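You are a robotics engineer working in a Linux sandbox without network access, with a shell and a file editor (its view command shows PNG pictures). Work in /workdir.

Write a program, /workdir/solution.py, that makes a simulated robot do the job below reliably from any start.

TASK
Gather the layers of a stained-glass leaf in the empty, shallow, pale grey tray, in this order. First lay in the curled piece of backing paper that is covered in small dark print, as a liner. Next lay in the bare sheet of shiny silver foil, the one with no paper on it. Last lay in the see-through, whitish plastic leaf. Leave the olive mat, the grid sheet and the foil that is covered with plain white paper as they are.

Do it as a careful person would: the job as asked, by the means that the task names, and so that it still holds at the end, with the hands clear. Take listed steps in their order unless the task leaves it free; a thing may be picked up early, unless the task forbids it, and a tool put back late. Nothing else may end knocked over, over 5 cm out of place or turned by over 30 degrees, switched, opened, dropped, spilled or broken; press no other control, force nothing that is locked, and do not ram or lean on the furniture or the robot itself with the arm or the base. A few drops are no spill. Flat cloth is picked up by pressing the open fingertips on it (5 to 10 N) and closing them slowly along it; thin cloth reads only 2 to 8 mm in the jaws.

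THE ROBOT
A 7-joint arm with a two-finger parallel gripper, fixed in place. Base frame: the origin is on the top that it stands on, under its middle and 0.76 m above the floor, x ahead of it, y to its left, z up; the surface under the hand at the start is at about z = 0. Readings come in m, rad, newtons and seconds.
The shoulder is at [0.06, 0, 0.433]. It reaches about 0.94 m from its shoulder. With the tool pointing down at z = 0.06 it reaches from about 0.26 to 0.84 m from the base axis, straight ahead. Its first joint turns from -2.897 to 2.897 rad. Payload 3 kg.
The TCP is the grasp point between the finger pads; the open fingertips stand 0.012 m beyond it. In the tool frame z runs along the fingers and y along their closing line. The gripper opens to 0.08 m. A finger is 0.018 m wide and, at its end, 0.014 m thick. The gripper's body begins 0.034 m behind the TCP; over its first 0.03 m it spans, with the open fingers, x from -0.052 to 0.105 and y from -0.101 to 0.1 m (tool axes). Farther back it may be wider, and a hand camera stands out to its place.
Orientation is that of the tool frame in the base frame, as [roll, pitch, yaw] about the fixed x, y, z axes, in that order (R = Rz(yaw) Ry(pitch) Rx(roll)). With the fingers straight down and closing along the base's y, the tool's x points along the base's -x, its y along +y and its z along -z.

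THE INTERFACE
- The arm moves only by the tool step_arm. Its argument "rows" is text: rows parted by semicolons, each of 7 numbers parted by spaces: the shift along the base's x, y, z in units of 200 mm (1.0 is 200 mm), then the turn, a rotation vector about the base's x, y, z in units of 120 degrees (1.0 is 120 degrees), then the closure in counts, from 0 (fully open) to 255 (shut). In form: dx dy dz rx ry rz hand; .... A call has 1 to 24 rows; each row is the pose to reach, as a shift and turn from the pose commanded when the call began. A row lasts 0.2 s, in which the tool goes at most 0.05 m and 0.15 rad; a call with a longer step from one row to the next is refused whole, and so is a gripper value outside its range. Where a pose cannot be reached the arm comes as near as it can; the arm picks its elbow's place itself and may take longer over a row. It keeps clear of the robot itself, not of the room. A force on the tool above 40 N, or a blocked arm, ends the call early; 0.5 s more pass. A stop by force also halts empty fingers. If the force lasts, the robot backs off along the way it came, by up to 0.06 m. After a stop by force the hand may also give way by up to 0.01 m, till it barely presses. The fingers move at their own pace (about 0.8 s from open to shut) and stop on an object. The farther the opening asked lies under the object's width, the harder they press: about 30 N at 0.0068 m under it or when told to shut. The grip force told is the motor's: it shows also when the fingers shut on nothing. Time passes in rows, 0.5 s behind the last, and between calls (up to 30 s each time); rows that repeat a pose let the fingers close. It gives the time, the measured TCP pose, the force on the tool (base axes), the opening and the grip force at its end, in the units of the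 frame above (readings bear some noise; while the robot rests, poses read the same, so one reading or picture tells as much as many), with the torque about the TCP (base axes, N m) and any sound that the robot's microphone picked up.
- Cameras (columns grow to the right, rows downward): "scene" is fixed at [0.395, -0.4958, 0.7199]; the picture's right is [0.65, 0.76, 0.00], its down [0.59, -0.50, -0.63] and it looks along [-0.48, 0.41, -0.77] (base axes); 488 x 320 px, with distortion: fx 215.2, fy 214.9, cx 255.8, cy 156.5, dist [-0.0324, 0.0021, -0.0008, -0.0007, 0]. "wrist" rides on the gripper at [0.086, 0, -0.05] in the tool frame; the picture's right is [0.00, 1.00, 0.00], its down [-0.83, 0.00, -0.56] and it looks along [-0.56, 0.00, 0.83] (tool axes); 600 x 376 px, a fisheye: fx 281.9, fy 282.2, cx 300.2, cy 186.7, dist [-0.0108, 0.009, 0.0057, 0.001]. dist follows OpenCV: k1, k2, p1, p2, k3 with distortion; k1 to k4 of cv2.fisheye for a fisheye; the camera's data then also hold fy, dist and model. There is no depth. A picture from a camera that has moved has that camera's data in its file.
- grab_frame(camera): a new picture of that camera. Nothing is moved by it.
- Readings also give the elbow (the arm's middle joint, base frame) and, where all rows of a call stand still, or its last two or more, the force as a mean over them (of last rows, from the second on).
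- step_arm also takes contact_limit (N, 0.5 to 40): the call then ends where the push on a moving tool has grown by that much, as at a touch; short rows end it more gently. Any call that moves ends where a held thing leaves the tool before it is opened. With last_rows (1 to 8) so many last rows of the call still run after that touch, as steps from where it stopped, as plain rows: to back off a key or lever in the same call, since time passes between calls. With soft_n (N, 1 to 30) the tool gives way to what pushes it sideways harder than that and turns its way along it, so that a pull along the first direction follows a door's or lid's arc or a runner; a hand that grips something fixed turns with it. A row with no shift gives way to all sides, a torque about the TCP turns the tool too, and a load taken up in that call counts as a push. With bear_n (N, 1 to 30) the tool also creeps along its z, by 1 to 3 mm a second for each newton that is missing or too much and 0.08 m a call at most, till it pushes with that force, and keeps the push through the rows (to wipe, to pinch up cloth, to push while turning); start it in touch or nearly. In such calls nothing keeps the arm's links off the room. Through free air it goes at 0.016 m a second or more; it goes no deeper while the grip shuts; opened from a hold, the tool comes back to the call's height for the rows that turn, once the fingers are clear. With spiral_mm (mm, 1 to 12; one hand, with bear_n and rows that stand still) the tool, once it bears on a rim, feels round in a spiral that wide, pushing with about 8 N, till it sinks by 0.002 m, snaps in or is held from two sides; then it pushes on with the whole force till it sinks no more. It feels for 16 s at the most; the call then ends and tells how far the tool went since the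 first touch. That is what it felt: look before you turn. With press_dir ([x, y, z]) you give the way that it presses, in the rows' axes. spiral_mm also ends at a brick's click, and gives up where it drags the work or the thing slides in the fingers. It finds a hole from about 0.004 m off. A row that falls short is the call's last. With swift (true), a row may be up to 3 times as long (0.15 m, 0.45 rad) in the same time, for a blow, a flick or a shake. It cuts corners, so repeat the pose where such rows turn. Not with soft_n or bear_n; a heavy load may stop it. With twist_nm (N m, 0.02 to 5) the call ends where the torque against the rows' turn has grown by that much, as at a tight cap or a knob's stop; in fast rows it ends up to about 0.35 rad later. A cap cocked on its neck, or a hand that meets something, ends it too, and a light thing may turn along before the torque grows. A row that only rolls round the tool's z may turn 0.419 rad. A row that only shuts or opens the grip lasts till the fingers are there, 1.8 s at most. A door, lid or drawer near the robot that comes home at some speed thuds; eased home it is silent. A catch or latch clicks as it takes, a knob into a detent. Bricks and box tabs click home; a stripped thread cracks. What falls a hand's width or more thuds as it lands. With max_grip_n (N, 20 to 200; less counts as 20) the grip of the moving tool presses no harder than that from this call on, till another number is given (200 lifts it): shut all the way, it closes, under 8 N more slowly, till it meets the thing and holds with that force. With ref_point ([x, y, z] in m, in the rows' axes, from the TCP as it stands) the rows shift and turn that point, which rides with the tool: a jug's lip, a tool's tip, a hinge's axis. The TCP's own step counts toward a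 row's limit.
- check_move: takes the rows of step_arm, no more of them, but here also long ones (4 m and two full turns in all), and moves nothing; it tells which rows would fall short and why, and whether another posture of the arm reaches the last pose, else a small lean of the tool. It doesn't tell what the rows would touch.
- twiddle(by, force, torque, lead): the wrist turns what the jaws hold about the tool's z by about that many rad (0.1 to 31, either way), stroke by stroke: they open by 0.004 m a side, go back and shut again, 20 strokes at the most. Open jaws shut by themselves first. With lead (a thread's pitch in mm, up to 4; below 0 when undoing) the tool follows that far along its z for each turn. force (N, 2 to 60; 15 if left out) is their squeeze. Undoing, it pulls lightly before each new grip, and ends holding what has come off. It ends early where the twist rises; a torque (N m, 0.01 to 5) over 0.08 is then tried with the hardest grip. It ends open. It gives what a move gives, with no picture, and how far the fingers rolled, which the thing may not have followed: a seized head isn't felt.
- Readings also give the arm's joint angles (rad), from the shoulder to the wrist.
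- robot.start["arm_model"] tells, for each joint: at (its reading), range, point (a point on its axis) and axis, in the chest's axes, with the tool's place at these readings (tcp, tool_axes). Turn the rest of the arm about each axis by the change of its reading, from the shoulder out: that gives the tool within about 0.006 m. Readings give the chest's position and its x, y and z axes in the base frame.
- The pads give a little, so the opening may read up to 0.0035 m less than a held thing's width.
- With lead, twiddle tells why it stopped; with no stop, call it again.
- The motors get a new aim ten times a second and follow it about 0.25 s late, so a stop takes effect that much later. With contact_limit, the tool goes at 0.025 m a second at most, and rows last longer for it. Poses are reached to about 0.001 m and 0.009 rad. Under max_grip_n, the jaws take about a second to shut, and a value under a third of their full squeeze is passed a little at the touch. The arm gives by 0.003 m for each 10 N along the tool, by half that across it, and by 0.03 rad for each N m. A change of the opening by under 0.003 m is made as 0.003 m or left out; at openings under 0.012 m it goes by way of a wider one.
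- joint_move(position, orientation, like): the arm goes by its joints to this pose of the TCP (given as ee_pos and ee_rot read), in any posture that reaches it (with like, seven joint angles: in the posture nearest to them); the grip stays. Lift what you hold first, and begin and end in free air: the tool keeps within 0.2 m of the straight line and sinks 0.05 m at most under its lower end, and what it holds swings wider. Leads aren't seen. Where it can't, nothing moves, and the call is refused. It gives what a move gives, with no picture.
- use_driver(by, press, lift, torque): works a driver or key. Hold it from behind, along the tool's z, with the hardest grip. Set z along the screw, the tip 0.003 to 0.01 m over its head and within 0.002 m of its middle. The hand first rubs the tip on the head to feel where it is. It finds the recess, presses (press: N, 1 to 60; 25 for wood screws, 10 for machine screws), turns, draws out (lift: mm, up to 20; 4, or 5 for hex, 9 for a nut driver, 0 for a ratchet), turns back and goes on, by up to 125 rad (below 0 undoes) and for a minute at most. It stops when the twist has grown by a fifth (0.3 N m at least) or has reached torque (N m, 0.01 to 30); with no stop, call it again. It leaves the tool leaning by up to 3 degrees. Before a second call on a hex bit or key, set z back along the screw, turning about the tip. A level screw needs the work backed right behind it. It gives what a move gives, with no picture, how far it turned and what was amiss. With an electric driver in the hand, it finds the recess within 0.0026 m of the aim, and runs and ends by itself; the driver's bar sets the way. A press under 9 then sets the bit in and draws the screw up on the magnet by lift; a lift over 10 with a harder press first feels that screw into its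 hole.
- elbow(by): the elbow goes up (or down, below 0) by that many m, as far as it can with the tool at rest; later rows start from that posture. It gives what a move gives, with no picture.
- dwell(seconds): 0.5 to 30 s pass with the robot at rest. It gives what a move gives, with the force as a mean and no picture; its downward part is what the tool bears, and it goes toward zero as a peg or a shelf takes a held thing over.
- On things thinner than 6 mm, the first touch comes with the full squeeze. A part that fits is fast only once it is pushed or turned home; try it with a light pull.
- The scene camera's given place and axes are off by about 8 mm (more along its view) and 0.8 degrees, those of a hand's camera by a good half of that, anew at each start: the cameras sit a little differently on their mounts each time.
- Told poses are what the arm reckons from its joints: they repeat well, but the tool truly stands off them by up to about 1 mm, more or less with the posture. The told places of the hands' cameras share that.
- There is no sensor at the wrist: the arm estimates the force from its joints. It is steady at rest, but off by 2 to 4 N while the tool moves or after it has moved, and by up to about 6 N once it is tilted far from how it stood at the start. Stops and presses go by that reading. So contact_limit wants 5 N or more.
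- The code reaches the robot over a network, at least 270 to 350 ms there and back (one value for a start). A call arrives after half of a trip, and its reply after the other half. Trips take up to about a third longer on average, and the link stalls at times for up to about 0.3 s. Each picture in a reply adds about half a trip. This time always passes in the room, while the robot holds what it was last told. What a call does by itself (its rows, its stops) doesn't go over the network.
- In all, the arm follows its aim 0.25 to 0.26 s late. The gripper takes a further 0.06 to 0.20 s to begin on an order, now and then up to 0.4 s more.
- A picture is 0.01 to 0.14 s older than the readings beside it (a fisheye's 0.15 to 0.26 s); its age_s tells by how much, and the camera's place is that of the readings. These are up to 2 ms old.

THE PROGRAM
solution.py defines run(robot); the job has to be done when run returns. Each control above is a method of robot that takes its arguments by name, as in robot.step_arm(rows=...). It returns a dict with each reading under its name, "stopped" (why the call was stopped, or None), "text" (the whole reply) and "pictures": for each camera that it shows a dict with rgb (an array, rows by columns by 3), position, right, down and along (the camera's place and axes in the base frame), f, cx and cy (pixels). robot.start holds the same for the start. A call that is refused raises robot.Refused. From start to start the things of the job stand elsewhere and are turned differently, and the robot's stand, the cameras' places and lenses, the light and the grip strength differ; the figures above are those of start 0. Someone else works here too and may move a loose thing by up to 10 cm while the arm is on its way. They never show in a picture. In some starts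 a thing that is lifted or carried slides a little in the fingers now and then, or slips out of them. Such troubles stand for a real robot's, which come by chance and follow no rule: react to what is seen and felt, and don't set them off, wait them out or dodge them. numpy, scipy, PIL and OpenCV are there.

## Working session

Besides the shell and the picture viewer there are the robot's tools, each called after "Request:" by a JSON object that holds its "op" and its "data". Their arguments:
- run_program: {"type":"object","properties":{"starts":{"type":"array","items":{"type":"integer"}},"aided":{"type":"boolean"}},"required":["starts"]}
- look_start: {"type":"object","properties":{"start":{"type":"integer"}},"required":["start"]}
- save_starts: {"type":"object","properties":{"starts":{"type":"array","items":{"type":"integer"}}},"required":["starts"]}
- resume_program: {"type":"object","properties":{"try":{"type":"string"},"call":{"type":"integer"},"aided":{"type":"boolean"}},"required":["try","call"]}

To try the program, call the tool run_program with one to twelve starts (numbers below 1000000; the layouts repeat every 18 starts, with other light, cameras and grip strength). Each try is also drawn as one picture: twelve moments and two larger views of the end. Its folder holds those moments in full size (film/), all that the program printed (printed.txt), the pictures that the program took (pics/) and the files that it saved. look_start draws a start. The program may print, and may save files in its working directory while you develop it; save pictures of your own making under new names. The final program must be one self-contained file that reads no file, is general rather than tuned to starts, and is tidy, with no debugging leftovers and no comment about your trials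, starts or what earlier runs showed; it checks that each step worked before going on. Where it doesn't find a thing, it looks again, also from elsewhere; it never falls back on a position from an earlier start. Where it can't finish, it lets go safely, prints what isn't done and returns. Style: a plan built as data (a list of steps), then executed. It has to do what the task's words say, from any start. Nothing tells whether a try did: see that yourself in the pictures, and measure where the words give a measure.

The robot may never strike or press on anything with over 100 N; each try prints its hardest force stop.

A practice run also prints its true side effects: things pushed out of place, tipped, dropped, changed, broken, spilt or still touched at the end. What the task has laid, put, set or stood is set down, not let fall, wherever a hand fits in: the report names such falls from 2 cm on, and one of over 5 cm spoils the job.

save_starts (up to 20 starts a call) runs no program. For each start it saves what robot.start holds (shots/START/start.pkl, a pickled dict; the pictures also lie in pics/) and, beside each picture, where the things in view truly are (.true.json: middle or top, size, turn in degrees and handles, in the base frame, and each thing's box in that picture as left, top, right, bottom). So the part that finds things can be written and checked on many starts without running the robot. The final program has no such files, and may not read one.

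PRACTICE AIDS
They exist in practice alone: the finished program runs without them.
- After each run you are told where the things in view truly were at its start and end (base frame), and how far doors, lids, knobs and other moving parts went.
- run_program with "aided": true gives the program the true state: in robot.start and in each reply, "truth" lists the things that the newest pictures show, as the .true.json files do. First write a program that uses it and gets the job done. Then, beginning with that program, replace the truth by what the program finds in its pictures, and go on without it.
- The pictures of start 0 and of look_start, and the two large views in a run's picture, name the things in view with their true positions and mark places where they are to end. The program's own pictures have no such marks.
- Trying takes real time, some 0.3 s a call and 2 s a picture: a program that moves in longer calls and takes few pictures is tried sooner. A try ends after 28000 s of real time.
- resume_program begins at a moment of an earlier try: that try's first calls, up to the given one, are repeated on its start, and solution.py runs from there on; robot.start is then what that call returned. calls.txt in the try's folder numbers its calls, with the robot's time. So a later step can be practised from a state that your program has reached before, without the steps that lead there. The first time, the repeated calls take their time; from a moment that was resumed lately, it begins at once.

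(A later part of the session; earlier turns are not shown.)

```bash
cd /workdir && sed -n 1,520p solution.py
```

```text
"""Lay the printed backing paper, the bare foil and the clear leaf into the tray, in that order.

Everything is found in pictures of the wrist camera, redrawn as charts seen from straight above.
Lengths are in metres and angles in degrees. The hand always points down; its yaw is the direction
in which its camera looks, and its jaws close across that direction.
"""
import itertools
from collections import Counter, namedtuple
from contextlib import suppress
from dataclasses import dataclass

import cv2
import numpy as np
from scipy.optimize import least_squares
from scipy.spatial.transform import Rotation

# The things.
TRAY_SIZE, TRAY_INSIDE, TRAY_HEIGHT = (0.19, 0.18), (0.176, 0.176), 0.022
PRINT_SIZE, CURL_WIDTH, CURL_HEIGHT = (0.068, 0.094), 0.033, 0.009
FOIL_SIZE = (0.14, 0.10)
LEAF_RADIUS = 0.033

# The robot.
OPEN = 0.08
GENTLE_GRIP, FULL_GRIP = 20, 200      # in newtons
FINGERTIP = 0.012                     # how far the fingertips stand below the TCP
HALF_BODY = 0.106                     # the room that the gripper's body needs on either side
SHOULDER = np.array([0.06, 0.0])
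REACH = (0.3, 0.7)                    # from the shoulder's axis, with the hand raised to look
AHEAD = 90.0                          # the yaw that looks across the table
HOME = (0.36, 0.30), 0.3, AHEAD       # a pose well clear of everything
UPRIGHT = [0.8, -0.1, 0.0, 2.6, 0.0, 0.7, -0.8]     # the joint angles there, with the elbow up
NEAR_THE_FOOT = 0.245                 # nearer to the shoulder's axis, the table is reached in this posture:
ELBOW_ASIDE = [-1.0, -0.7, 2.0, 2.9, 1.7, 0.6, -2.2]

# The way home for a forearm that lies behind the robot's mast: back round it, and over the shoulder.
ROUND_THE_MAST = [((-0.30, 0.38), 0.3, 0), ((-0.43, 0.14), 0.35, 60), ((-0.25, -0.04), 0.6, 90),
                  ((0.24, 0.06), 0.68, 90), HOME]

# Where the hand goes to look over the table, with its yaw.
SURVEY_HEIGHT, TRAY_VIEW_HEIGHT = 0.27, 0.17
LOOKOUTS = [((0.20, 0.42), 90), ((0.36, 0.22), 150), ((0.42, 0.10), 90), ((0.45, 0.15), 20),
            ((0.55, 0.00), 90), ((0.50, 0.32), 70), ((0.28, 0.40), 130), ((0.05, 0.38), 90)]

RETRIES = 7                           # for each thing


# ---------------------------------------------------------------- geometry

def unit(angle):
    return np.array([np.cos(np.radians(angle)), np.sin(np.radians(angle))])


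def nearest_turn(angle, wanted, period):
    """The angle that is equal to `angle` but for whole periods and lies nearest to `wanted`."""
    return angle + period * round((wanted - angle) / period)


@dataclass
class Pose:
    """Where a flat thing lies, and how well the picture bears that out: from 1 on, it is believed."""
    centre: np.ndarray
    angle: float = 0.0
    rating: float = 0.0

    def at(self, along, across):
        return self.centre + along * unit(self.angle) + across * unit(self.angle + 90)

    def rated(self, factor):
        return Pose(self.centre, self.angle, self.rating * factor)

    def offset(self, point):
        return (point - self.centre) @ np.column_stack([unit(self.angle), unit(self.angle + 90)])

    def covers(self, point, size):
        """Whether a point lies in the rectangle of that size round this pose."""
        return np.all(abs(self.offset(point)) <= np.divide(size, 2), axis=-1)


class View:
    """A picture of the fisheye. `mount` shifts and turns the told camera, in its own axes."""

    def __init__(self, picture, mount):
        self.picture, self.mount = picture, mount

    def camera(self, mount=None):
        mount = self.mount if mount is None else mount
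        axes = np.column_stack([self.picture[key] for key in ("right", "down", "along")])
        eye = self.picture["position"] + axes @ mount[:3]
        return eye, axes @ Rotation.from_rotvec(mount[3:]).as_matrix()

    def rays(self, points):
        eye, axes = self.camera()
        return (points - eye) @ axes

    def on_table(self, rays, mount=None):
        eye, axes = self.camera(mount)
        ways = rays @ axes.T
        return eye[:2] - ways[..., :2] * eye[2] / ways[..., 2:]

    def middle(self):
        return self.on_table(np.array([0.0, -0.1, 1.0]))

    def sample(self, points, whole=False):
        """The colours at a grid of points, and which are in sight: in front of the fingers, or `whole`."""
        picture, k = self.picture, self.picture["dist"]
        x, y, z = np.moveaxis(self.rays(points), -1, 0)
        aside = np.hypot(x, y) + 1e-12
        angle = np.minimum(np.arctan2(aside, z), 1.3)
        scale = angle * np.polyval([k[3], k[2], k[1], k[0], 1], angle ** 2) / aside
        column = (picture["cx"] + picture["f"] * x * scale).astype("f")
        row = (picture["cy"] + picture["fy"] * y * scale).astype("f")
        rows, columns = picture["rgb"].shape[:2]
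        seen = (angle < 1.02) & (column > 1) & (column < columns - 2) & (row > 1)
        colours = cv2.remap(picture["rgb"], column, row, cv2.INTER_CUBIC, borderMode=cv2.BORDER_REPLICATE)
        return colours, seen & (row < rows * (0.95 if whole else 0.69))

    def shows(self, pose, size):
        """Whether all of a rectangle on the table is in sight."""
        corners = [[[*pose.at(x * size[0], y * size[1]), 0.0] for x in (-0.5, 0.5)] for y in (-0.5, 0.5)]
        return bool(self.sample(np.array(corners))[1].all())


class Chart:
    """A level plane as seen from above, in logarithms, so that shade and colour cast drop out."""

    def __init__(self, view, centre, radius, height=0.0, step=0.001, whole=False):
        self.centre, self.step, self.half = np.array(centre, float), step, round(radius / step)
        ticks = np.arange(-self.half, self.half + 1) * step
        x, y = np.meshgrid(centre[0] + ticks, centre[1] + ticks)
        colours, self.seen = view.sample(np.dstack([x, y, np.full_like(x, height)]), whole)
        red, green, blue = np.moveaxis(np.log(colours.astype("f") + 4), -1, 0)
        self.light = (red + green + blue) / 3
        self.blue = self.smooth(blue - red, 0.001)
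        self.pink = self.smooth(red - green, 0.001)

    def points(self, pixels):
        return self.centre + (np.asarray(pixels) - self.half) * self.step

    def places(self):
        return self.points(np.dstack(np.indices(self.light.shape)[::-1]))

    def smooth(self, layer, sigma):
        return cv2.GaussianBlur(layer.astype("f"), (0, 0), sigma / self.step)

    def disc(self, diameter):
        size = 2 * round(diameter / self.step / 2) + 1
        return cv2.getStructuringElement(cv2.MORPH_ELLIPSE, (size, size))

    def morph(self, layer, operation, diameter):
        return cv2.morphologyEx(layer.astype("f"), operation, self.disc(diameter))

    def mean(self, layer, pose, size):
        return layer[pose.covers(self.places(), size)].mean()

    def usual(self, layer, percentile=50):
        return np.percentile(layer[self.seen], percentile) if self.seen.any() else 0.0

    def pale(self):
        """Where the chart shows something white or grey."""
        coloured = np.hypot(self.blue - self.usual(self.blue), self.pink - self.usual(self.pink)) > 0.16
        return self.seen & ~coloured & (self.light > self.usual(self.light, 75) - 0.9)

    def best_pose(self, layers, angles, rate, step, within=np.inf):
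        """Try a pattern at every angle, and at every place that is `within` so far of the centre.

        rate(mean, *layers) rates the pattern for all places at once; mean(layer, along, across)
        is the mean of a layer over that box, in the pattern's own axes.
        """
        shrink, half = self.step / step, int(self.half * self.step / step)
        size = (2 * half + 1,) * 2
        layers = [self.smooth(layer, step / 2) for layer in layers]
        allowed = (np.hypot(*np.indices(size) - half) * step <= within).astype("u1")

        def mean(layer, along, across):
            box = [2 * round((high - low) / step / 2 - 0.5) + 1 for low, high in (along, across)]
            shift = np.array([[1, 0, -sum(along) / 2 / step], [0, 1, -sum(across) / 2 / step]])
            return cv2.warpAffine(cv2.blur(layer, box, borderType=cv2.BORDER_CONSTANT), shift, size)

        best = Pose(self.centre, 0.0, -np.inf)
        for angle in angles:
            turn = cv2.getRotationMatrix2D((self.half, self.half), float(angle), shrink)
            turn[:, 2] += half - self.half
            ratings = rate(mean, *(cv2.warpAffine(layer, turn, size) for layer in layers))
            _, rating, _, pixel = cv2.minMaxLoc(ratings, allowed)
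            if rating > best.rating:
                best = Pose(Pose(self.centre, angle).at(*(np.array(pixel) - half) * step), float(angle), rating)
        return best


def ramp(value, low, high):
    return np.clip((value - low) / (high - low), 0, 1).astype("f")


# ---------------------------------------------------------------- the camera's true mount

def match_patches(first, second, reach, half=12):
    """Points of the table that two charts both show: where each of the two puts them."""
    a, b = (chart.smooth(chart.light, 0.001) - chart.smooth(chart.light, 0.005) for chart in (first, second))
    side = 2 * (half + reach) + 1
    shared = cv2.erode((first.seen & second.seen).astype("u1"), np.ones((side, side), "u1"), borderValue=0)
    shared &= cv2.erode(first.pale().astype("u1"), np.ones((2 * half + 1,) * 2, "u1"))
    corners = cv2.goodFeaturesToTrack(np.clip(a, -0.08, 0.08), 250, 0.01, 10, mask=shared, blockSize=9)
    pairs = []
    for x, y in [] if corners is None else corners[:, 0].astype(int):
        wide = half + reach
        fit = cv2.matchTemplate(b[y - wide:y + wide + 1, x - wide:x + wide + 1],
                                a[y - half:y + half + 1, x - half:x + half + 1], cv2.TM_CCOEFF_NORMED)
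        _, best, _, (column, row) = cv2.minMaxLoc(fit)
        if best < 0.7 or not (0 < column < 2 * reach and 0 < row < 2 * reach):
            continue
        before = np.array([fit[row, column - 1], fit[row - 1, column]])
        after = np.array([fit[row, column + 1], fit[row + 1, column]])
        shift = np.array([column, row]) - reach + (after - before) / (2 * (2 * best - after - before) + 1e-9)
        fit[max(row - 2, 0):row + 3, max(column - 2, 0):column + 3] = -1
        if fit.max() < best - 0.08:
            pairs.append([(x, y), (x, y) + shift])
    points = first.points(np.reshape(pairs, (-1, 2, 2)))
    return np.moveaxis(np.dstack([points, np.zeros((len(points), 2))]), 1, 0)


def fit_mount(views, mount, centre):
    """Set `mount` so that the views agree about the table. Gives the number of points that agree."""
    for reach, tolerance in ((16, 0.002), (6, 0.0006), (6, 0.0004)):
        charts = [Chart(view, centre, 0.3) for view in views]
        matches = []
        for (one, first), (other, second) in itertools.combinations(zip(views, charts), 2):
            here, there = match_patches(first, second, reach)
            eyes = one.camera()[0], other.camera()[0]
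            parallax = (here - eyes[0])[:, :2] / eyes[0][2] - (there - eyes[1])[:, :2] / eyes[1][2]
            parallax /= np.linalg.norm(parallax, axis=1, keepdims=True) + 1e-9
            matches.append((one, one.rays(here), other, other.rays(there), parallax))

        def misfits(guess):
            # A raised point strays only along its parallax, so the two parts are weighed apart.
            parts = [guess / np.repeat([0.007, 0.014], 3)]
            for one, here, other, there, parallax in matches:
                stray = (one.on_table(here, guess) - other.on_table(there, guess)) / tolerance
                parts += [np.sum(stray * parallax, axis=1), np.sum(stray * parallax[:, ::-1] * [1, -1], axis=1)]
            return np.concatenate(parts)

        result = least_squares(misfits, mount, loss="cauchy", x_scale=0.003)
        mount[:] = result.x
    return np.count_nonzero(abs(result.fun[6:]) < 1.5) // 2


# ---------------------------------------------------------------- finding the things

def span(length, middle=0.0):
    return middle - length / 2, middle + length / 2


def oriented(axis, across, along):
    """A box that lies `across` the given axis of a pattern and `along` the other."""
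    return (tuple(sorted(across)), along)[::1 - 2 * axis]


def filled(mean, layer, size, margin=0.012):
    """How evenly a layer fills a rectangle, less how much of it there is beside the rectangle."""
    halves = [((-side / 2, 0), (0, side / 2)) for side in size]
    inside = np.array([mean(layer, *box) for box in itertools.product(*halves)])
    strips = [oriented(axis, span(margin, sign * (size[axis] + margin) / 2), span(size[1 - axis]))
              for axis, sign in itertools.product((0, 1), (1, -1))]
    beside = np.array([mean(layer, *box) for box in strips])
    return (inside.mean(0) + inside.min(0) - beside.mean(0) - beside.max(0)) / 2


def outlined(mean, layers, box):
    """How much of a box's outline is a step in the layers."""
    total = 0
    for axis in (0, 1):
        before, after = (oriented(axis, (0, sign * 0.003), span(0.008)) for sign in (-1, 1))
        steps = np.tanh(sum(abs(mean(layer, *after) - mean(layer, *before)) for layer in layers))
        total = total + sum(mean(steps, *oriented(axis, span(0.001, at), box[1 - axis])) for at in box[axis]) / 4
    return total


def near(angle):
    return angle + np.arange(-7, 8)


def match_tray(chart, angles, step, within=np.inf):
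    """The tray is bluer than the table and ends in a thin bright rim."""
    def rate(mean, blue, pale, rim):
        total = 0
        for axis, sign in itertools.product((0, 1), (1, -1)):
            inner, outer = (oriented(axis, span(0.009, side * sign * 0.007), span(0.012)) for side in (-1, 1))
            shares = mean(pale, *inner) + 1e-6, mean(pale, *outer) + 1e-6
            rise = ramp(mean(blue, *inner) / shares[0] - mean(blue, *outer) / shares[1], 0.01, 0.05)
            line = mean(rim, *oriented(axis, span(0.003), span(0.012))) - mean(rim, *inner)
            wall = rise * (np.minimum(*shares) > 0.6) * (0.3 + 0.7 * ramp(line, 0.0, 0.7))
            place = span(0.001, sign * (TRAY_SIZE[axis] / 2 - 0.001))
            total = total + mean(wall, *oriented(axis, place, span(TRAY_SIZE[1 - axis]))) / 4
        return total

    pale, rim = chart.pale(), ramp(chart.morph(chart.light, cv2.MORPH_TOPHAT, 0.008), 0.03, 0.12)
    return chart.best_pose([chart.blue * pale, pale, rim * chart.seen], angles, rate, step, within).rated(1 / 0.3)


def fit_tray(view, rough, within=np.inf):
    chart = Chart(view, rough.centre, 0.16, TRAY_HEIGHT, whole=True)
    return match_tray(chart, np.r_[near(rough.angle), near(rough.angle + 90)], 0.001, within)


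def find_tray(view, centre, radius):
    chart = Chart(view, centre, radius + 0.14, TRAY_HEIGHT, whole=True)
    return fit_tray(view, match_tray(chart, range(0, 180, 3), 0.003))


def ground(chart):
    """The brightness with thin dark strokes taken out."""
    return chart.morph(chart.light, cv2.MORPH_CLOSE, 0.006)


def ink(chart):
    """Thin, dark, colourless strokes on an even pale ground."""
    blank = ground(chart)
    even = chart.morph(blank, cv2.MORPH_GRADIENT, 0.006) < 0.15
    bright = blank > chart.usual(chart.light, 75) - 0.5
    colour = abs(chart.blue - chart.smooth(chart.blue, 0.005))
    return ramp(blank - chart.light - 2 * colour, 0.04, 0.14) * chart.pale() * even * bright


def find_paper(view, centre, radius):
    """The pose of the printed face, pointing away from the blank curl along one of its long sides."""
    def rate_face(mean, strokes):
        return filled(mean, strokes, PRINT_SIZE)

    def rate_whole(mean, strokes, light, blue, curl_light, curl_blue):
        face = span(PRINT_SIZE[0]), span(PRINT_SIZE[1])
        curl = span(CURL_WIDTH, -(PRINT_SIZE[0] + CURL_WIDTH) / 2), face[1]
        return (3 * rate_face(mean, strokes) + outlined(mean, (light, blue), face)
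                + outlined(mean, (curl_light, curl_blue), curl))

    chart = Chart(view, centre, radius + 0.07, 0.001)
    rough = chart.best_pose([ink(chart)], range(0, 180, 6), rate_face, 0.003)
    low, high = (Chart(view, rough.centre, 0.11, height) for height in (0.001, CURL_HEIGHT))
    layers = [ink(low), ground(low) / 0.2, low.blue / 0.05, ground(high) / 0.2, high.blue / 0.05]
    fine = low.best_pose(layers, range(0, 360, 4), rate_whole, 0.002, within=0.015)
    fine = low.best_pose(layers, near(fine.angle), rate_whole, 0.001, within=0.015)
    one_sheet = ramp(ground(low)[fine.covers(low.places(), (0.05, 0.06))].std(), 0.08, 0.055)
    return Pose(fine.centre, fine.angle, rough.rating / 0.12 * one_sheet * view.shows(fine, PRINT_SIZE))


def find_foil(view, centre, radius):
    """The bare foil is a whole rectangle of glints and shades."""
    def glitter(chart):
        blank, white = chart.morph(chart.light, cv2.MORPH_CLOSE, 0.004), chart.usual(chart.light, 75)
        lightest, darkest = (chart.morph(blank, way, 0.012) for way in (cv2.MORPH_DILATE, cv2.MORPH_ERODE))
        relief = chart.morph(blank, cv2.MORPH_TOPHAT, 0.02) + chart.morph(blank, cv2.MORPH_BLACKHAT, 0.02)
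        return ramp(relief, 0.05, 0.2) * chart.pale() * (lightest > white - 0.15) * (darkest > white - 0.7)

    def rate_glitter(mean, spots):
        return filled(mean, spots, FOIL_SIZE)

    def rate_whole(mean, spots, light, blue):
        return rate_glitter(mean, spots) + outlined(mean, (light, blue), [span(side) for side in FOIL_SIZE])

    chart = Chart(view, centre, radius + 0.1)
    rough = chart.best_pose([glitter(chart)], range(0, 180, 6), rate_glitter, 0.003)
    chart = Chart(view, rough.centre, 0.15)
    layers = [glitter(chart), chart.light / 0.2, chart.blue / 0.05]
    fine = chart.best_pose(layers, range(0, 180, 2), rate_whole, 0.002)
    fine = chart.best_pose(layers, near(fine.angle), rate_whole, 0.001)
    return Pose(fine.centre, fine.angle, rough.rating / 0.3 * view.shows(fine, FOIL_SIZE))


def veins(chart):
    """How far thin bright lines stand out."""
    return chart.morph(chart.smooth(chart.light, 0.0007), cv2.MORPH_TOPHAT, 0.008)


def patches(mean, layer, count, distance, size):
    """A layer's means over square patches that stand in a circle."""
    places = [distance * unit(angle) for angle in np.arange(count) * 360 / count]
    return np.array([mean(layer, span(size, x), span(size, y)) for x, y in places])


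def find_leaf(view, centre, radius, tray):
    """On the table, the leaf is a round patch of faint veins, a little lighter and bluer than the wood."""
    def rate(mean, *layers):
        blue, light, lines, rough = (patches(mean, layer, 4, 0.012, 0.016) for layer in layers)
        blue_ring, light_ring, lines_ring, rough_ring = (patches(mean, layer, 12, 0.04, 0.01) for layer in layers)
        bluer = blue.min(0) - blue_ring
        bare = (ramp(bluer, 0.005, 0.022) * (bluer < 0.08) * ramp(lines.min(0) - lines_ring, -0.003, 0.003)
                * ramp(rough_ring, 0.4, 0.1))
        lighter = light.mean(0) - np.median(light_ring[:6] + light_ring[6:], axis=0) / 2
        return (np.sort(bare, axis=0)[3:6].mean(0) * ramp(lighter, 0.0, 0.02) * ramp(lighter, 0.3, 0.2)
                * ramp(rough.max(0), 0.3, 0.05))

    chart = Chart(view, centre, radius + 0.05)
    edges = chart.morph(chart.light, cv2.MORPH_GRADIENT, 0.008) > 0.3
    rough = edges | ~chart.pale() | tray.covers(chart.places(), TRAY_INSIDE)
    leaf = chart.best_pose([chart.blue, chart.light, veins(chart), rough], [0], rate, 0.002)
    chart = Chart(view, leaf.centre, 0.055, step=0.0005)
    places = chart.places()
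    for _ in range(8):
        away = np.linalg.norm(places - leaf.centre, axis=-1)
        tint = chart.blue - np.percentile(chart.blue[(away > 0.036) & (away < 0.046)], 40)
        weight = ramp(tint, 0.01, 0.025) * (away < LEAF_RADIUS) + 1e-9
        leaf.centre = np.tensordot(weight, places, 2) / weight.sum()
    lines = veins(chart)
    drawn = (lines > 0.6 * np.percentile(lines[away < 0.025], 85)) & (tint > 0.005) & (away < LEAF_RADIUS + 0.003)
    drawn = chart.morph(drawn, cv2.MORPH_CLOSE, 0.003).astype("u1")
    _, labels, stats, _ = cv2.connectedComponentsWithStats(drawn)
    if len(stats) > 1:
        largest = places[labels == 1 + stats[1:, cv2.CC_STAT_AREA].argmax()]
        middle, size = cv2.minEnclosingCircle(largest.astype("f") * 1000)
        if abs(size / 1000 - LEAF_RADIUS) < 0.004:
            leaf.centre = np.array(middle) / 1000
    return leaf.rated(1 / 0.45)


def find_obstacles(view, leaf, tray):
    """A chart round the leaf, and where on it something else than the leaf covers the table."""
    chart = Chart(view, leaf.centre, 0.12)
    away = np.linalg.norm(chart.places() - leaf.centre, axis=-1)
    tint = chart.blue - np.percentile(chart.blue[(away > 0.036) & (away < 0.055)], 40)
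    other = ((abs(tint) > 0.035) | ~chart.pale()) & (away > LEAF_RADIUS + 0.002)
    return chart, (chart.morph(other, cv2.MORPH_OPEN, 0.007) > 0) | tray.covers(chart.places(), TRAY_SIZE)


def find_neighbours(view, tray):
    """The places round the tray where something dark or coloured stands."""
    chart = Chart(view, tray.centre, 0.25, TRAY_HEIGHT / 2, 0.002)
    things = chart.morph(chart.seen & ~chart.pale(), cv2.MORPH_OPEN, 0.008) > 0
    return chart.places()[things & ~tray.covers(chart.places(), TRAY_SIZE)]


def find_foil_in_tray(view, tray, earlier_view, earlier_tray):
    """Against the tray's floor, the foil is a plain grey patch that was not there before."""
    def plain(chart, tray):
        floor = tray.covers(chart.places(), np.subtract(TRAY_INSIDE, 0.01))
        grey = ramp(np.percentile(chart.blue[floor], 85) - chart.blue, 0.012, 0.03) * floor
        return grey * ramp(chart.smooth(ink(chart), 0.004), 0.1, 0.03)

    def rate(mean, patch):
        return sum(mean(patch, *(span(side * share) for side in FOIL_SIZE)) for share in (0.6, 0.8, 1.0)) / 3

    chart, earlier = Chart(view, tray.centre, 0.13, 0.005), Chart(earlier_view, earlier_tray.centre, 0.13, 0.005)
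    patch = plain(chart, tray) * (1 - plain(earlier, earlier_tray))
    return chart.best_pose([patch], tray.angle + np.array([0, 90]), rate, 0.002).rated(1 / 0.3)


def find_leaf_in_tray(view, tray, earlier_view, earlier_tray):
    """On the foil, the leaf is a round patch of bright veins that were not there before."""
    def rate(mean, lines):
        return patches(mean, lines, 4, 0.012, 0.02).mean(0) - patches(mean, lines, 12, 0.04, 0.01).mean(0)

    chart, earlier = Chart(view, tray.centre, 0.13, 0.008), Chart(earlier_view, earlier_tray.centre, 0.13, 0.008)
    now, before = (chart.smooth(ramp(veins(one), 0.03, 0.1), 0.003) for one in (chart, earlier))
    lines = np.maximum(now - before, 0) * tray.covers(chart.places(), np.subtract(TRAY_INSIDE, 0.01))
    return chart.best_pose([lines], [0], rate, 0.002).rated(1 / 0.15)


# ---------------------------------------------------------------- the arm and its camera

class Setback(Exception):
    """A step did not work."""


class Hand:
    """The gripper, moved to whole poses. `aim` is its commanded x, y, z, yaw and opening."""

    def __init__(self, robot):
        self.robot, self.reading, self.roll = robot, robot.start, 0.0
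        self.aim = np.array([0.0, 0.0, 0.0, AHEAD, self.reading["gripper_width"]])
        self.adopt()

    def adopt(self):
        """Go on from the measured pose."""
        self.turn = Rotation.from_euler("xyz", self.reading["ee_rot"])
        yaw = self.turn.as_euler("ZXY", degrees=True)[0]
        self.aim[:4] = *self.reading["ee_pos"], nearest_turn(yaw, self.aim[3], 360)

    def pose(self):
        return Pose(self.aim[:2].copy(), self.aim[3])

    def height(self):
        return self.reading["ee_pos"][2]

    def turn_for(self, yaw):
        return Rotation.from_euler("ZXY", [yaw, self.roll, 180], degrees=True)

    def rows(self, aims):
        lines = []
        for *place, yaw, opening in aims:
            shift = (place - self.aim[:3]) / 0.2
            turn = (self.turn_for(yaw) * self.turn.inv()).as_rotvec(degrees=True) / 120
            counts = round(255 * np.clip(1 - opening / OPEN, 0, 1))
            lines.append(" ".join(f"{value:.5f}" for value in (*shift, *turn)) + f" {counts}")
        return "; ".join(lines)

    def reaches(self, way):
        aims = [[*xy, z, yaw, self.aim[4]] for xy, z, yaw in way]
        return "would fall short" not in self.robot.check_move(rows=self.rows(aims))

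    def send(self, aims, options):
        self.reading = self.robot.step_arm(rows=self.rows(aims), **options)
        jaws_moved = aims[-1][4] != self.aim[4]
        self.aim, self.turn = aims[-1].copy(), self.turn_for(aims[-1][3])
        done = not self.reading["stopped"] and "out of reach" not in self.reading["text"]
        if not done or "bear_n" in options:
            self.adopt()
        if not done and jaws_moved:
            self.aim[4] = self.reading["gripper_width"]
        return done

    def move(self, xy=(None, None), z=None, yaw=None, opening=None, step=0.04, rows=1, **options):
        """Go straight there, in at least so many rows. Tells whether the arm got through."""
        goal = np.array([now if new is None else new for now, new in zip(self.aim, (*xy, z, yaw, opening))])
        way = goal - self.aim
        count = int(np.ceil(max(rows, np.linalg.norm(way[:3]) / step, abs(way[3]) / 6.5)))
        aims = np.linspace(self.aim, goal, count + 1)[1:]
        return all(self.send(aims[first:first + 24], options) for first in range(0, count, 24))

    def go(self, *goal, **options):
        """A move that has to get through."""
        if not self.move(*goal, **options):
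            raise Setback(self.reading["stopped"] or "the place is out of reach")
```

```bash
cd /workdir && sed -n 520,1030p solution.py
```

```text
            raise Setback(self.reading["stopped"] or "the place is out of reach")

    def swing(self, xy, z, yaw, like):
        """Go there by the joints, into the posture nearest to the given one."""
        orientation = self.turn_for(yaw).as_euler("xyz").tolist()
        self.reading = self.robot.joint_move(position=[*xy, z], orientation=orientation, like=like)
        self.adopt()
        if self.reading["stopped"]:
            raise Setback(self.reading["stopped"])

    def persist(self, *goal, **options):
        """A small move on the table, taken up again where the jolt of a fingertip or a sheet stops it."""
        if not any(self.move(*goal, **options) for _ in range(3)):
            self.go(*goal, **options)

    def lower(self, z):
        """Go straight down, gently enough to stop on whatever may be in the way. A late touch is eased off."""
        if self.move(z=z, step=0.005, contact_limit=10):
            return
        if self.height() > z + 0.004:
            raise Setback(self.reading["stopped"] or "the place is out of reach")
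        self.go(z=self.height() + 0.001)

    def press(self, give):
        """Set the fingertips slowly on what lies just under them. Tells whether the arm gives by that much."""
        for _ in range(6):
            if abs(self.height() - give - self.aim[2]) < 0.0005:
                return True
            if not self.move(z=self.height() - give, step=0.0007):
                break
        return False

    def stroke(self, give, xy, opening, rows, ease=0.0):
        """Slide the fingertips pressed on a sheet, easing the press by a share on the way.

        Where a jolt stops the arm short of the goal, it goes on with a lighter press.
        """
        for lighter in give * 0.8 ** np.arange(5):
            done = self.press(lighter) and self.move(xy, self.aim[2] + lighter * ease, opening=opening, rows=rows)
            if done or max(np.linalg.norm(self.aim[:2] - xy), abs(self.aim[4] - opening)) < 0.003:
                self.aim[4] = opening
                return
        raise Setback("the fingertips do not slide")

    def lift_off(self):
        """Leave the table slowly, and go on from the pose that is measured in free air."""
        self.persist(z=self.height() + 0.013, step=0.004)
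        self.adopt()
        self.roll = 0.0

    def rise(self, z):
        """Go straight up to at least that height."""
        if self.height() < 0.04:
            self.lift_off()
        self.roll = 0.0
        self.move(z=max(self.aim[2], z), step=0.02)


class Bench:
    """What the robot knows of the table, and how it looks for things there."""

    def __init__(self, robot):
        self.robot, self.hand = robot, Hand(robot)
        self.mount, self.views = np.zeros(6), []
        self.tray = None

    def look(self, *pose):
        """Take a picture at rest, from that pose or as near to it as the arm reaches."""
        if pose and not self.hand.move(*pose) and self.hand.reading["stopped"]:
            raise Setback(self.hand.reading["stopped"])
        self.hand.move()
        return View(self.robot.grab_frame(camera="wrist")["pictures"]["wrist"], self.mount)

    def look_at(self, centre, z, yaw=AHEAD):
        outward = centre - 0.01 * unit(yaw) - SHOULDER
        distance = np.linalg.norm(outward)
        return self.look(SHOULDER + outward * np.clip(distance, *REACH) / distance, z, yaw)

    def straighten(self):
        """With its elbow swung aside, the arm loses reach and its forearm needs more room."""
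        if abs(self.hand.reading["joint angles"][2]) > 0.6:
            self.hand.rise(SURVEY_HEIGHT)
            for pose in next(filter(self.hand.reaches, ([HOME], ROUND_THE_MAST)), [HOME]):
                self.hand.move(*pose)
            with suppress(self.robot.Refused):
                self.hand.swing(*HOME, UPRIGHT)

    def survey(self):
        """Look over the table, and learn from the overlaps how the camera truly sits."""
        self.hand.go(z=SURVEY_HEIGHT, opening=OPEN)
        self.views, self.mount[:] = [], 0.0
        for xy, yaw in LOOKOUTS:
            self.views.append(self.look(xy, SURVEY_HEIGHT, yaw))
            middle = np.mean([view.middle() for view in self.views], axis=0)
            if len(self.views) >= 4 and fit_mount(self.views, self.mount, middle) >= 50:
                return
        raise Setback("the views of the table do not agree")

    def sightings(self, find):
        """Where a thing may be: by the survey, and then by new looks from every lookout."""
        def search(view):
            return find(view, view.middle(), 0.35)

        yield max(map(search, self.views), key=lambda pose: pose.rating)
        for xy, yaw in LOOKOUTS:
            yield search(self.look(xy, SURVEY_HEIGHT, yaw))

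    def locate(self, find, heights, last=None):
        """Find a thing and make sure of it from the given heights. Gives its pose and the last view."""
        yaws = itertools.cycle((AHEAD, AHEAD - 45, AHEAD, AHEAD + 45))
        for pose in itertools.chain([last] if last else [], self.sightings(find)):
            if pose.rating < 1:
                continue
            yaw = next(yaws)
            for z in heights:
                view = self.look_at(pose.centre, z, yaw)
                pose = find(view, pose.centre, 0.12)
                if pose.rating < 1:
                    self.hand.go(z=heights[0])
                    break
            else:
                return pose, view
        raise Setback("it is nowhere to be seen")

    def sight_tray(self):
        tray = next((pose for pose in self.sightings(find_tray) if pose.rating >= 1.3), None)
        if not tray:
            raise Setback("it is nowhere to be seen")
        self.note_tray(tray)

    def locate_tray(self, z=TRAY_VIEW_HEIGHT):
        """Look down into the tray. Gives that view."""
        tray, view = self.locate(find_tray, [z], self.tray)
        self.note_tray(tray)
        return view

    def note_tray(self, tray):
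        angle = nearest_turn(tray.angle, self.tray.angle if self.tray else AHEAD, 90)
        self.tray = Pose(tray.centre, angle, tray.rating)

    def tray_stays(self, view):
        """Whether a view shows the tray where it stood, and about as well there as anywhere else."""
        there, anywhere = fit_tray(view, self.tray, 0.006), find_tray(view, self.tray.centre, 0.12)
        return there.rating > max(0.4, anywhere.rating - 0.12)

    def tray_holds(self, pose, size):
        """Whether all of a rectangle lies within the tray."""
        corners = [pose.at(x * size[0], y * size[1]) for x, y in itertools.product((-0.5, 0.5), repeat=2)]
        return bool(self.tray.covers(np.array(corners), TRAY_INSIDE).all())

    def recover(self):
        return self.straighten

    def give_up(self):
        """Looking leaves nothing in the hand."""


# ---------------------------------------------------------------- the layers

class Layer:
    """A sheet on its way into the tray.

    `pose` is where it was last seen. `grip` is the hand's pose where it took the sheet, for as long
    as the sheet may be in the jaws, and `goal` the hand's pose for laying it in. `spot` is where it
    came to lie, in the tray's axes.
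    """

    way_out = np.zeros(2)

    def __init__(self, bench, below=None):
        self.bench, self.hand, self.below = bench, bench.hand, below
        self.pose = self.view = self.grip = self.goal = self.tray = self.spot = None
        self.doubted = False

    def locate(self):
        self.bench.straighten()
        self.pose, self.view = self.bench.locate(self.find, self.look_heights, self.pose)

    def reach_down(self, grip, opening, z):
        self.hand.go(grip.centre, 0.06, grip.angle, opening, max_grip_n=FULL_GRIP)
        self.hand.lower(z)
        self.grip = grip

    def left_behind(self, view):
        return self.find(view, self.pose.centre, 0.1).rating >= 0.5

    def pick_up(self):
        self.grasp()
        self.hand.persist(self.hand.pose().centre + self.way_out, self.carry_height, step=0.02)
        view = self.bench.look()
        if self.left_behind(view) or not self.in_hand(view):
            raise Setback("it did not come along")

    def between_neighbours(self, goal, sweep=0.0):
        """Shift the hand's goal sideways till its body clears the things by the tray, even `sweep` to the right."""
        places = find_neighbours(self.below.view, self.below.tray)
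        along, across = goal.offset(places[~self.bench.tray.covers(places, TRAY_SIZE)]).T
        beside = across[abs(along) < 0.04]
        right, left = beside[beside < 0].max(initial=-1), beside[beside > 0].min(initial=1)
        return Pose(goal.at(0.0, np.clip(0.0, right + HALF_BODY + sweep, left - HALF_BODY)), goal.angle)

    def carry(self):
        """Bring the sheet over the tray, following that if it has been moved."""
        for _ in range(4):
            self.goal = self.goal_in(self.bench.tray)
            view = self.bench.look_at(self.bench.tray.centre, self.carry_height, self.goal.angle)
            if not self.in_hand(view):
                raise Setback("it does not show in the hand")
            if self.bench.tray_stays(view):
                return
            self.hand.go(z=TRAY_VIEW_HEIGHT)
            self.bench.locate_tray()
        raise Setback("the tray does not stay in sight")

    def set_down(self, pose):
        self.hand.go(pose.centre, yaw=pose.angle, step=0.02)
        self.hand.lower(self.release_height)
        self.release()
        self.grip = None

    def lay(self):
        """Let go only after a last look at the tray. One doubt is settled from higher up."""
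        self.hand.go(self.goal.centre, yaw=self.goal.angle, step=0.02)
        self.hand.lower(self.last_look_height)
        if not self.doubted and not self.bench.tray_stays(self.bench.look()):
            self.doubted = True
            raise Setback("the tray does not show where it stood")
        self.set_down(self.goal)

    def withdraw(self):
        self.hand.rise(0.07)
        self.hand.go(z=max(self.hand.aim[2], 0.1), opening=OPEN)

    def lies_in_tray(self):
        """Look into the tray and, where the sheet does not show, once more from lower down."""
        self.withdraw()
        for z in (TRAY_VIEW_HEIGHT, TRAY_VIEW_HEIGHT - 0.03):
            self.view = self.bench.locate_tray(z)
            self.tray = self.bench.tray
            pose = self.find_in_tray()
            if pose:
                self.spot = self.tray.offset(pose.centre)
                return True
        return False

    def check(self):
        if not self.lies_in_tray():
            self.goal = None
            raise Setback("it does not show there")

    def recover(self):
        """Get clear after a setback, and give the step to go on with. In doubt, the jaws open low down."""
        self.hand.rise(self.carry_height)
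        if self.grip:
            view = self.bench.look()
            if not self.left_behind(view):
                if self.in_hand(view):
                    return self.carry
                self.set_down(self.goal or self.grip)
        self.withdraw()
        carried, self.grip, self.goal = self.goal, None, None
        return self.check if carried and self.lies_in_tray() else self.locate

    def give_up(self):
        """Lay the sheet back where it came from."""
        self.hand.rise(self.carry_height)
        if self.grip:
            self.set_down(Pose(self.grip.centre + self.way_out, self.grip.angle))
        self.withdraw()
        self.hand.go(z=TRAY_VIEW_HEIGHT)


class Paper(Layer):
    """The paper is taken by its curl, which stands up from the table."""

    find = staticmethod(find_paper)
    look_heights, carry_height, last_look_height, release_height = (0.18, 0.13), 0.105, 0.03, 0.021
    way_out = np.array([0.02, 0.0])
    on_curl = (-0.0465, -0.029)

    def grip_on(self, face):
        return Pose(face.at(*self.on_curl), nearest_turn(face.angle + 90, AHEAD, 180))

    def get_at_curl(self):
        """Take a posture that reaches the curl with some room to spare. Tells whether there is one."""
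        grip = self.grip_on(self.pose)
        outward = grip.centre - SHOULDER
        if np.linalg.norm(outward) > NEAR_THE_FOOT:
            return True
        with suppress(self.bench.robot.Refused):
            self.hand.swing(self.hand.aim[:2], self.hand.aim[2], self.hand.aim[3], ELBOW_ASIDE)
        return self.hand.reaches([(SHOULDER + 0.97 * outward, z, grip.angle) for z in (0.06, 0.04, 0.019)])

    def draw_near(self):
        """Where the curl lies too near the robot, hook one finger behind it and draw the paper out."""
        for _ in range(3):
            if self.get_at_curl():
                return
            yaw = self.pose.angle + 158
            hook = Pose(self.pose.at(-0.078, 0.0) - OPEN / 2 * unit(yaw + 90), self.pose.angle)
            self.hand.go(hook.at(0.04, 0.0), 0.07, yaw, OPEN)
            self.hand.go(hook.centre, 0.035, step=0.02)
            self.hand.lower(0.0195)
            self.hand.go(hook.at(0.036, -0.006), step=0.005)
            self.hand.go(z=0.04, step=0.01)
            self.locate()
        raise Setback("its curl stays out of reach")

    def grasp(self):
        self.reach_down(self.grip_on(self.pose), 0.055, 0.019)
        self.hand.persist(opening=0.006, rows=12)
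        self.hand.lift_off()

    def in_hand(self, view):
        """Print shows just before the pad on whose side the face lay."""
        hand, side = self.hand.pose(), np.sign(self.grip.offset(self.pose.centre)[1])
        chart = Chart(view, hand.centre, 0.04, self.hand.height() - FINGERTIP, 0.0005, whole=True)
        before_pad = Pose(hand.at(-0.014, 0.012 * side), hand.angle)
        return chart.mean(ground(chart) - chart.light, before_pad, (0.012, 0.022)) > 0.035

    def goal_in(self, tray):
        """The curl goes to the near side, which leaves the flat face for the other layers."""
        face = Pose(tray.at(0.002, -0.002), tray.angle)
        return Pose(face.at(*self.on_curl), nearest_turn(face.angle + self.grip.angle - self.pose.angle, AHEAD, 360))

    def release(self):
        self.hand.persist(opening=0.043, rows=8)

    def find_in_tray(self):
        face = find_paper(self.view, self.tray.centre, 0.08)
        whole = Pose(face.at(-CURL_WIDTH / 2, 0.0), face.angle)
        inside = self.bench.tray_holds(whole, np.add(PRINT_SIZE, (CURL_WIDTH, 0.0)) - 0.02)
        return face if face.rating >= 0.8 and inside else None


class Foil(Layer):
    """The foil is pinched up in a pleat, which is smoothed out again in the tray."""

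    find = staticmethod(find_foil)
    look_heights, carry_height, last_look_height, release_height = (0.17, 0.17), 0.1, 0.05, 0.02

    def grasp(self):
        """The fingertips leave the table before they shut, and shut gently, so that the pleat stays square."""
        self.reach_down(Pose(self.pose.centre, nearest_turn(self.pose.angle + 90, AHEAD, 180)), 0.056, 0.015)
        self.hand.stroke(0.0028, self.grip.centre, opening=0.017, rows=12)
        self.hand.persist(z=self.hand.height() + 0.0028, step=0.002)
        self.hand.persist(opening=0.0, rows=4, max_grip_n=GENTLE_GRIP)
        self.hand.lift_off()

    def in_hand(self, view):
        """The pleat keeps the jaws from shutting."""
        return 0.0007 < self.hand.reading["gripper_width"] < 0.008

    def goal_in(self, tray):
        """The foil goes on the paper's face, clear of the curl and of the tray's walls."""
        room = np.subtract(TRAY_INSIDE, FOIL_SIZE[::-1]) / 2 - 0.015
        spot = np.clip(self.below.spot + [0.016, 0.0], -room, room)
        return self.between_neighbours(Pose(tray.at(*spot), tray.angle))

    def release(self):
        self.hand.persist(z=0.0175)
        self.hand.persist(opening=0.012, rows=2)

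    def smooth(self):
        """Press the fingertips on both sides of the pleat and draw them apart."""
        self.hand.move(rows=8, bear_n=9)
        for opening in (0.03, 0.05):
            self.hand.move(opening=opening, rows=5, bear_n=9)

    def find_in_tray(self):
        foil = find_foil_in_tray(self.view, self.tray, self.below.view, self.below.tray)
        return foil if foil.rating >= 1 else None


class Leaf(Layer):
    """One finger stands on the table; the other slides the leaf against it, until it arches between them."""

    look_heights, carry_height, last_look_height, release_height = (0.17, 0.11), 0.065, 0.045, 0.036

    def find(self, view, centre, radius):
        return find_leaf(view, centre, radius, self.bench.tray)

    def draw_clear(self):
        """Where the leaf lies against or on another thing, draw it onto bare table under the fingertips."""
        for _ in range(3):
            chart, taken = find_obstacles(self.view, self.pose, self.bench.tray)
            gaps = cv2.distanceTransform((~taken).astype("u1"), cv2.DIST_L2, 5) * chart.step - LEAF_RADIUS
            ways = (chart.places() - self.pose.centre).reshape(-1, 2)
            x, y = ways[np.argmax(np.minimum(gaps, 0.012).ravel() - 0.15 * np.hypot(*ways.T))]
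            if gaps[chart.half, chart.half] > 0.006 or np.hypot(x, y) < 0.004:
                return
            leaf = Pose(self.pose.centre, np.degrees(np.arctan2(y, x)))
            self.hand.go(leaf.at(0.008, 0.0), 0.06, nearest_turn(leaf.angle, AHEAD, 180), 0.014)
            self.hand.lower(0.015)
            self.hand.stroke(0.0025, leaf.at(0.009 + np.hypot(x, y), 0.0), opening=0.014, rows=6)
            self.withdraw()
            self.locate()

    def free_side(self):
        """The direction in which a finger has room on the table beside the leaf, within the arm's reach."""
        chart, taken = find_obstacles(self.view, self.pose, self.bench.tray)

        def hindrance(side):
            finger = Pose(self.pose.centre + (LEAF_RADIUS + 0.01) * unit(side), side)
            return chart.mean(taken, finger, (0.024, 0.028)) + abs(side) / 500

        for side in sorted(range(-120, 181, 15), key=hindrance):
            if self.hand.reaches([(self.pose.centre, 0.06, 90 + side / 2), (self.pose.centre, 0.01, 90 + side)]):
                return side
        raise Setback("it lies out of reach")

    def grasp(self):
        leaf = Pose(self.pose.centre, self.free_side())
        self.hand.roll = 1.0        # so that the standing finger touches first and the leaf cannot pass under it
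        self.reach_down(Pose(leaf.at(0.0075, 0.0), leaf.angle + 90), 0.054, 0.015)
        self.hand.stroke(0.0035, leaf.at(0.0225, 0.0), opening=0.018, rows=6, ease=0.7)
        self.hand.lift_off()

    def in_hand(self, view):
        """The arch presses on the pads, or veins show somewhere between them."""
        hand = self.hand.pose()
        chart = Chart(view, hand.centre, 0.05, self.hand.height(), 0.0005, whole=True)
        lines = veins(chart)
        between = [Pose(hand.at(along, 0.0), hand.angle) for along in np.arange(-0.012, 0.025, 0.006)]
        veined = any(chart.mean(lines, spot, (0.012, 0.01)) > 0.065 for spot in between)
        return veined or self.hand.reading["gripper_force"] > 0.8

    def goal_in(self, tray):
        """The leaf goes on the middle of the foil, allowing for the way it springs out as it is let go."""
        return self.between_neighbours(Pose(tray.at(*self.below.spot + [0.0, 0.008]), tray.angle), sweep=0.026)

    def release(self):
        """Lay the leaf down about its hanging edge; then only the finger at its other edge gives way."""
        self.hand.persist(self.hand.pose().at(0.0, -0.01), 0.022, step=0.003)
        self.hand.persist(self.hand.pose().at(0.0, -0.016), opening=0.05, rows=8)

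    def find_in_tray(self):
        leaf = find_leaf_in_tray(self.view, self.tray, self.below.view, self.below.tray)
        return leaf if leaf.rating >= 1 and self.bench.tray_holds(leaf, (LEAF_RADIUS * 1.4,) * 2) else None


# ---------------------------------------------------------------- the plan

Step = namedtuple("Step", "words owner action")


def build_plan(bench):
    paper = Paper(bench)
    foil = Foil(bench, below=paper)
    leaf = Leaf(bench, below=foil)
    return [
        Step("bring the elbow up", bench, bench.straighten),
        Step("look over the table", bench, bench.survey),
        Step("find the tray", bench, bench.sight_tray),

        Step("find the printed paper", paper, paper.locate),
        Step("bring the paper within reach", paper, paper.draw_near),
        Step("pick up the paper", paper, paper.pick_up),
        Step("carry the paper to the tray", paper, paper.carry),
        Step("lay the paper in", paper, paper.lay),
        Step("see the paper lie in the tray", paper, paper.check),

        Step("find the bare foil", foil, foil.locate),
        Step("pick up the foil", foil, foil.pick_up),
        Step("carry the foil to the tray", foil, foil.carry),
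        Step("lay the foil in", foil, foil.lay),
        Step("smooth the foil out", foil, foil.smooth),
        Step("see the foil lie in the tray", foil, foil.check),

        Step("find the plastic leaf", leaf, leaf.locate),
        Step("draw the leaf onto bare table", leaf, leaf.draw_clear),
        Step("pick up the leaf", leaf, leaf.pick_up),
        Step("carry the leaf to the tray", leaf, leaf.carry),
        Step("lay the leaf in", leaf, leaf.lay),
        Step("see the leaf lie in the tray", leaf, leaf.check),
    ]


def execute(plan, troubles):
    """Work through the plan, taking up again after a setback. Gives the steps that are left."""
    actions, setbacks = [step.action for step in plan], Counter()
    index, recovering = 0, False
    while index < len(plan) and setbacks[plan[index].owner] <= RETRIES:
        step = plan[index]
        try:
            if recovering:
                index, recovering = actions.index(step.owner.recover()), False
            else:
                step.action()
                index += 1
        except troubles as trouble:
            print(f"Could not {step.words}: {trouble}")
            setbacks[step.owner] += 1
            recovering = True
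    return plan[index:]


def run(robot):
    bench, troubles = Bench(robot), (Setback, robot.Refused)
    left = execute(build_plan(bench), troubles)
    if not left:
        print("The paper, the foil and the leaf lie in the tray.")
        return
    with suppress(*troubles):
        left[0].owner.give_up()
    print("Not done:", "; ".join(step.words for step in left))
```

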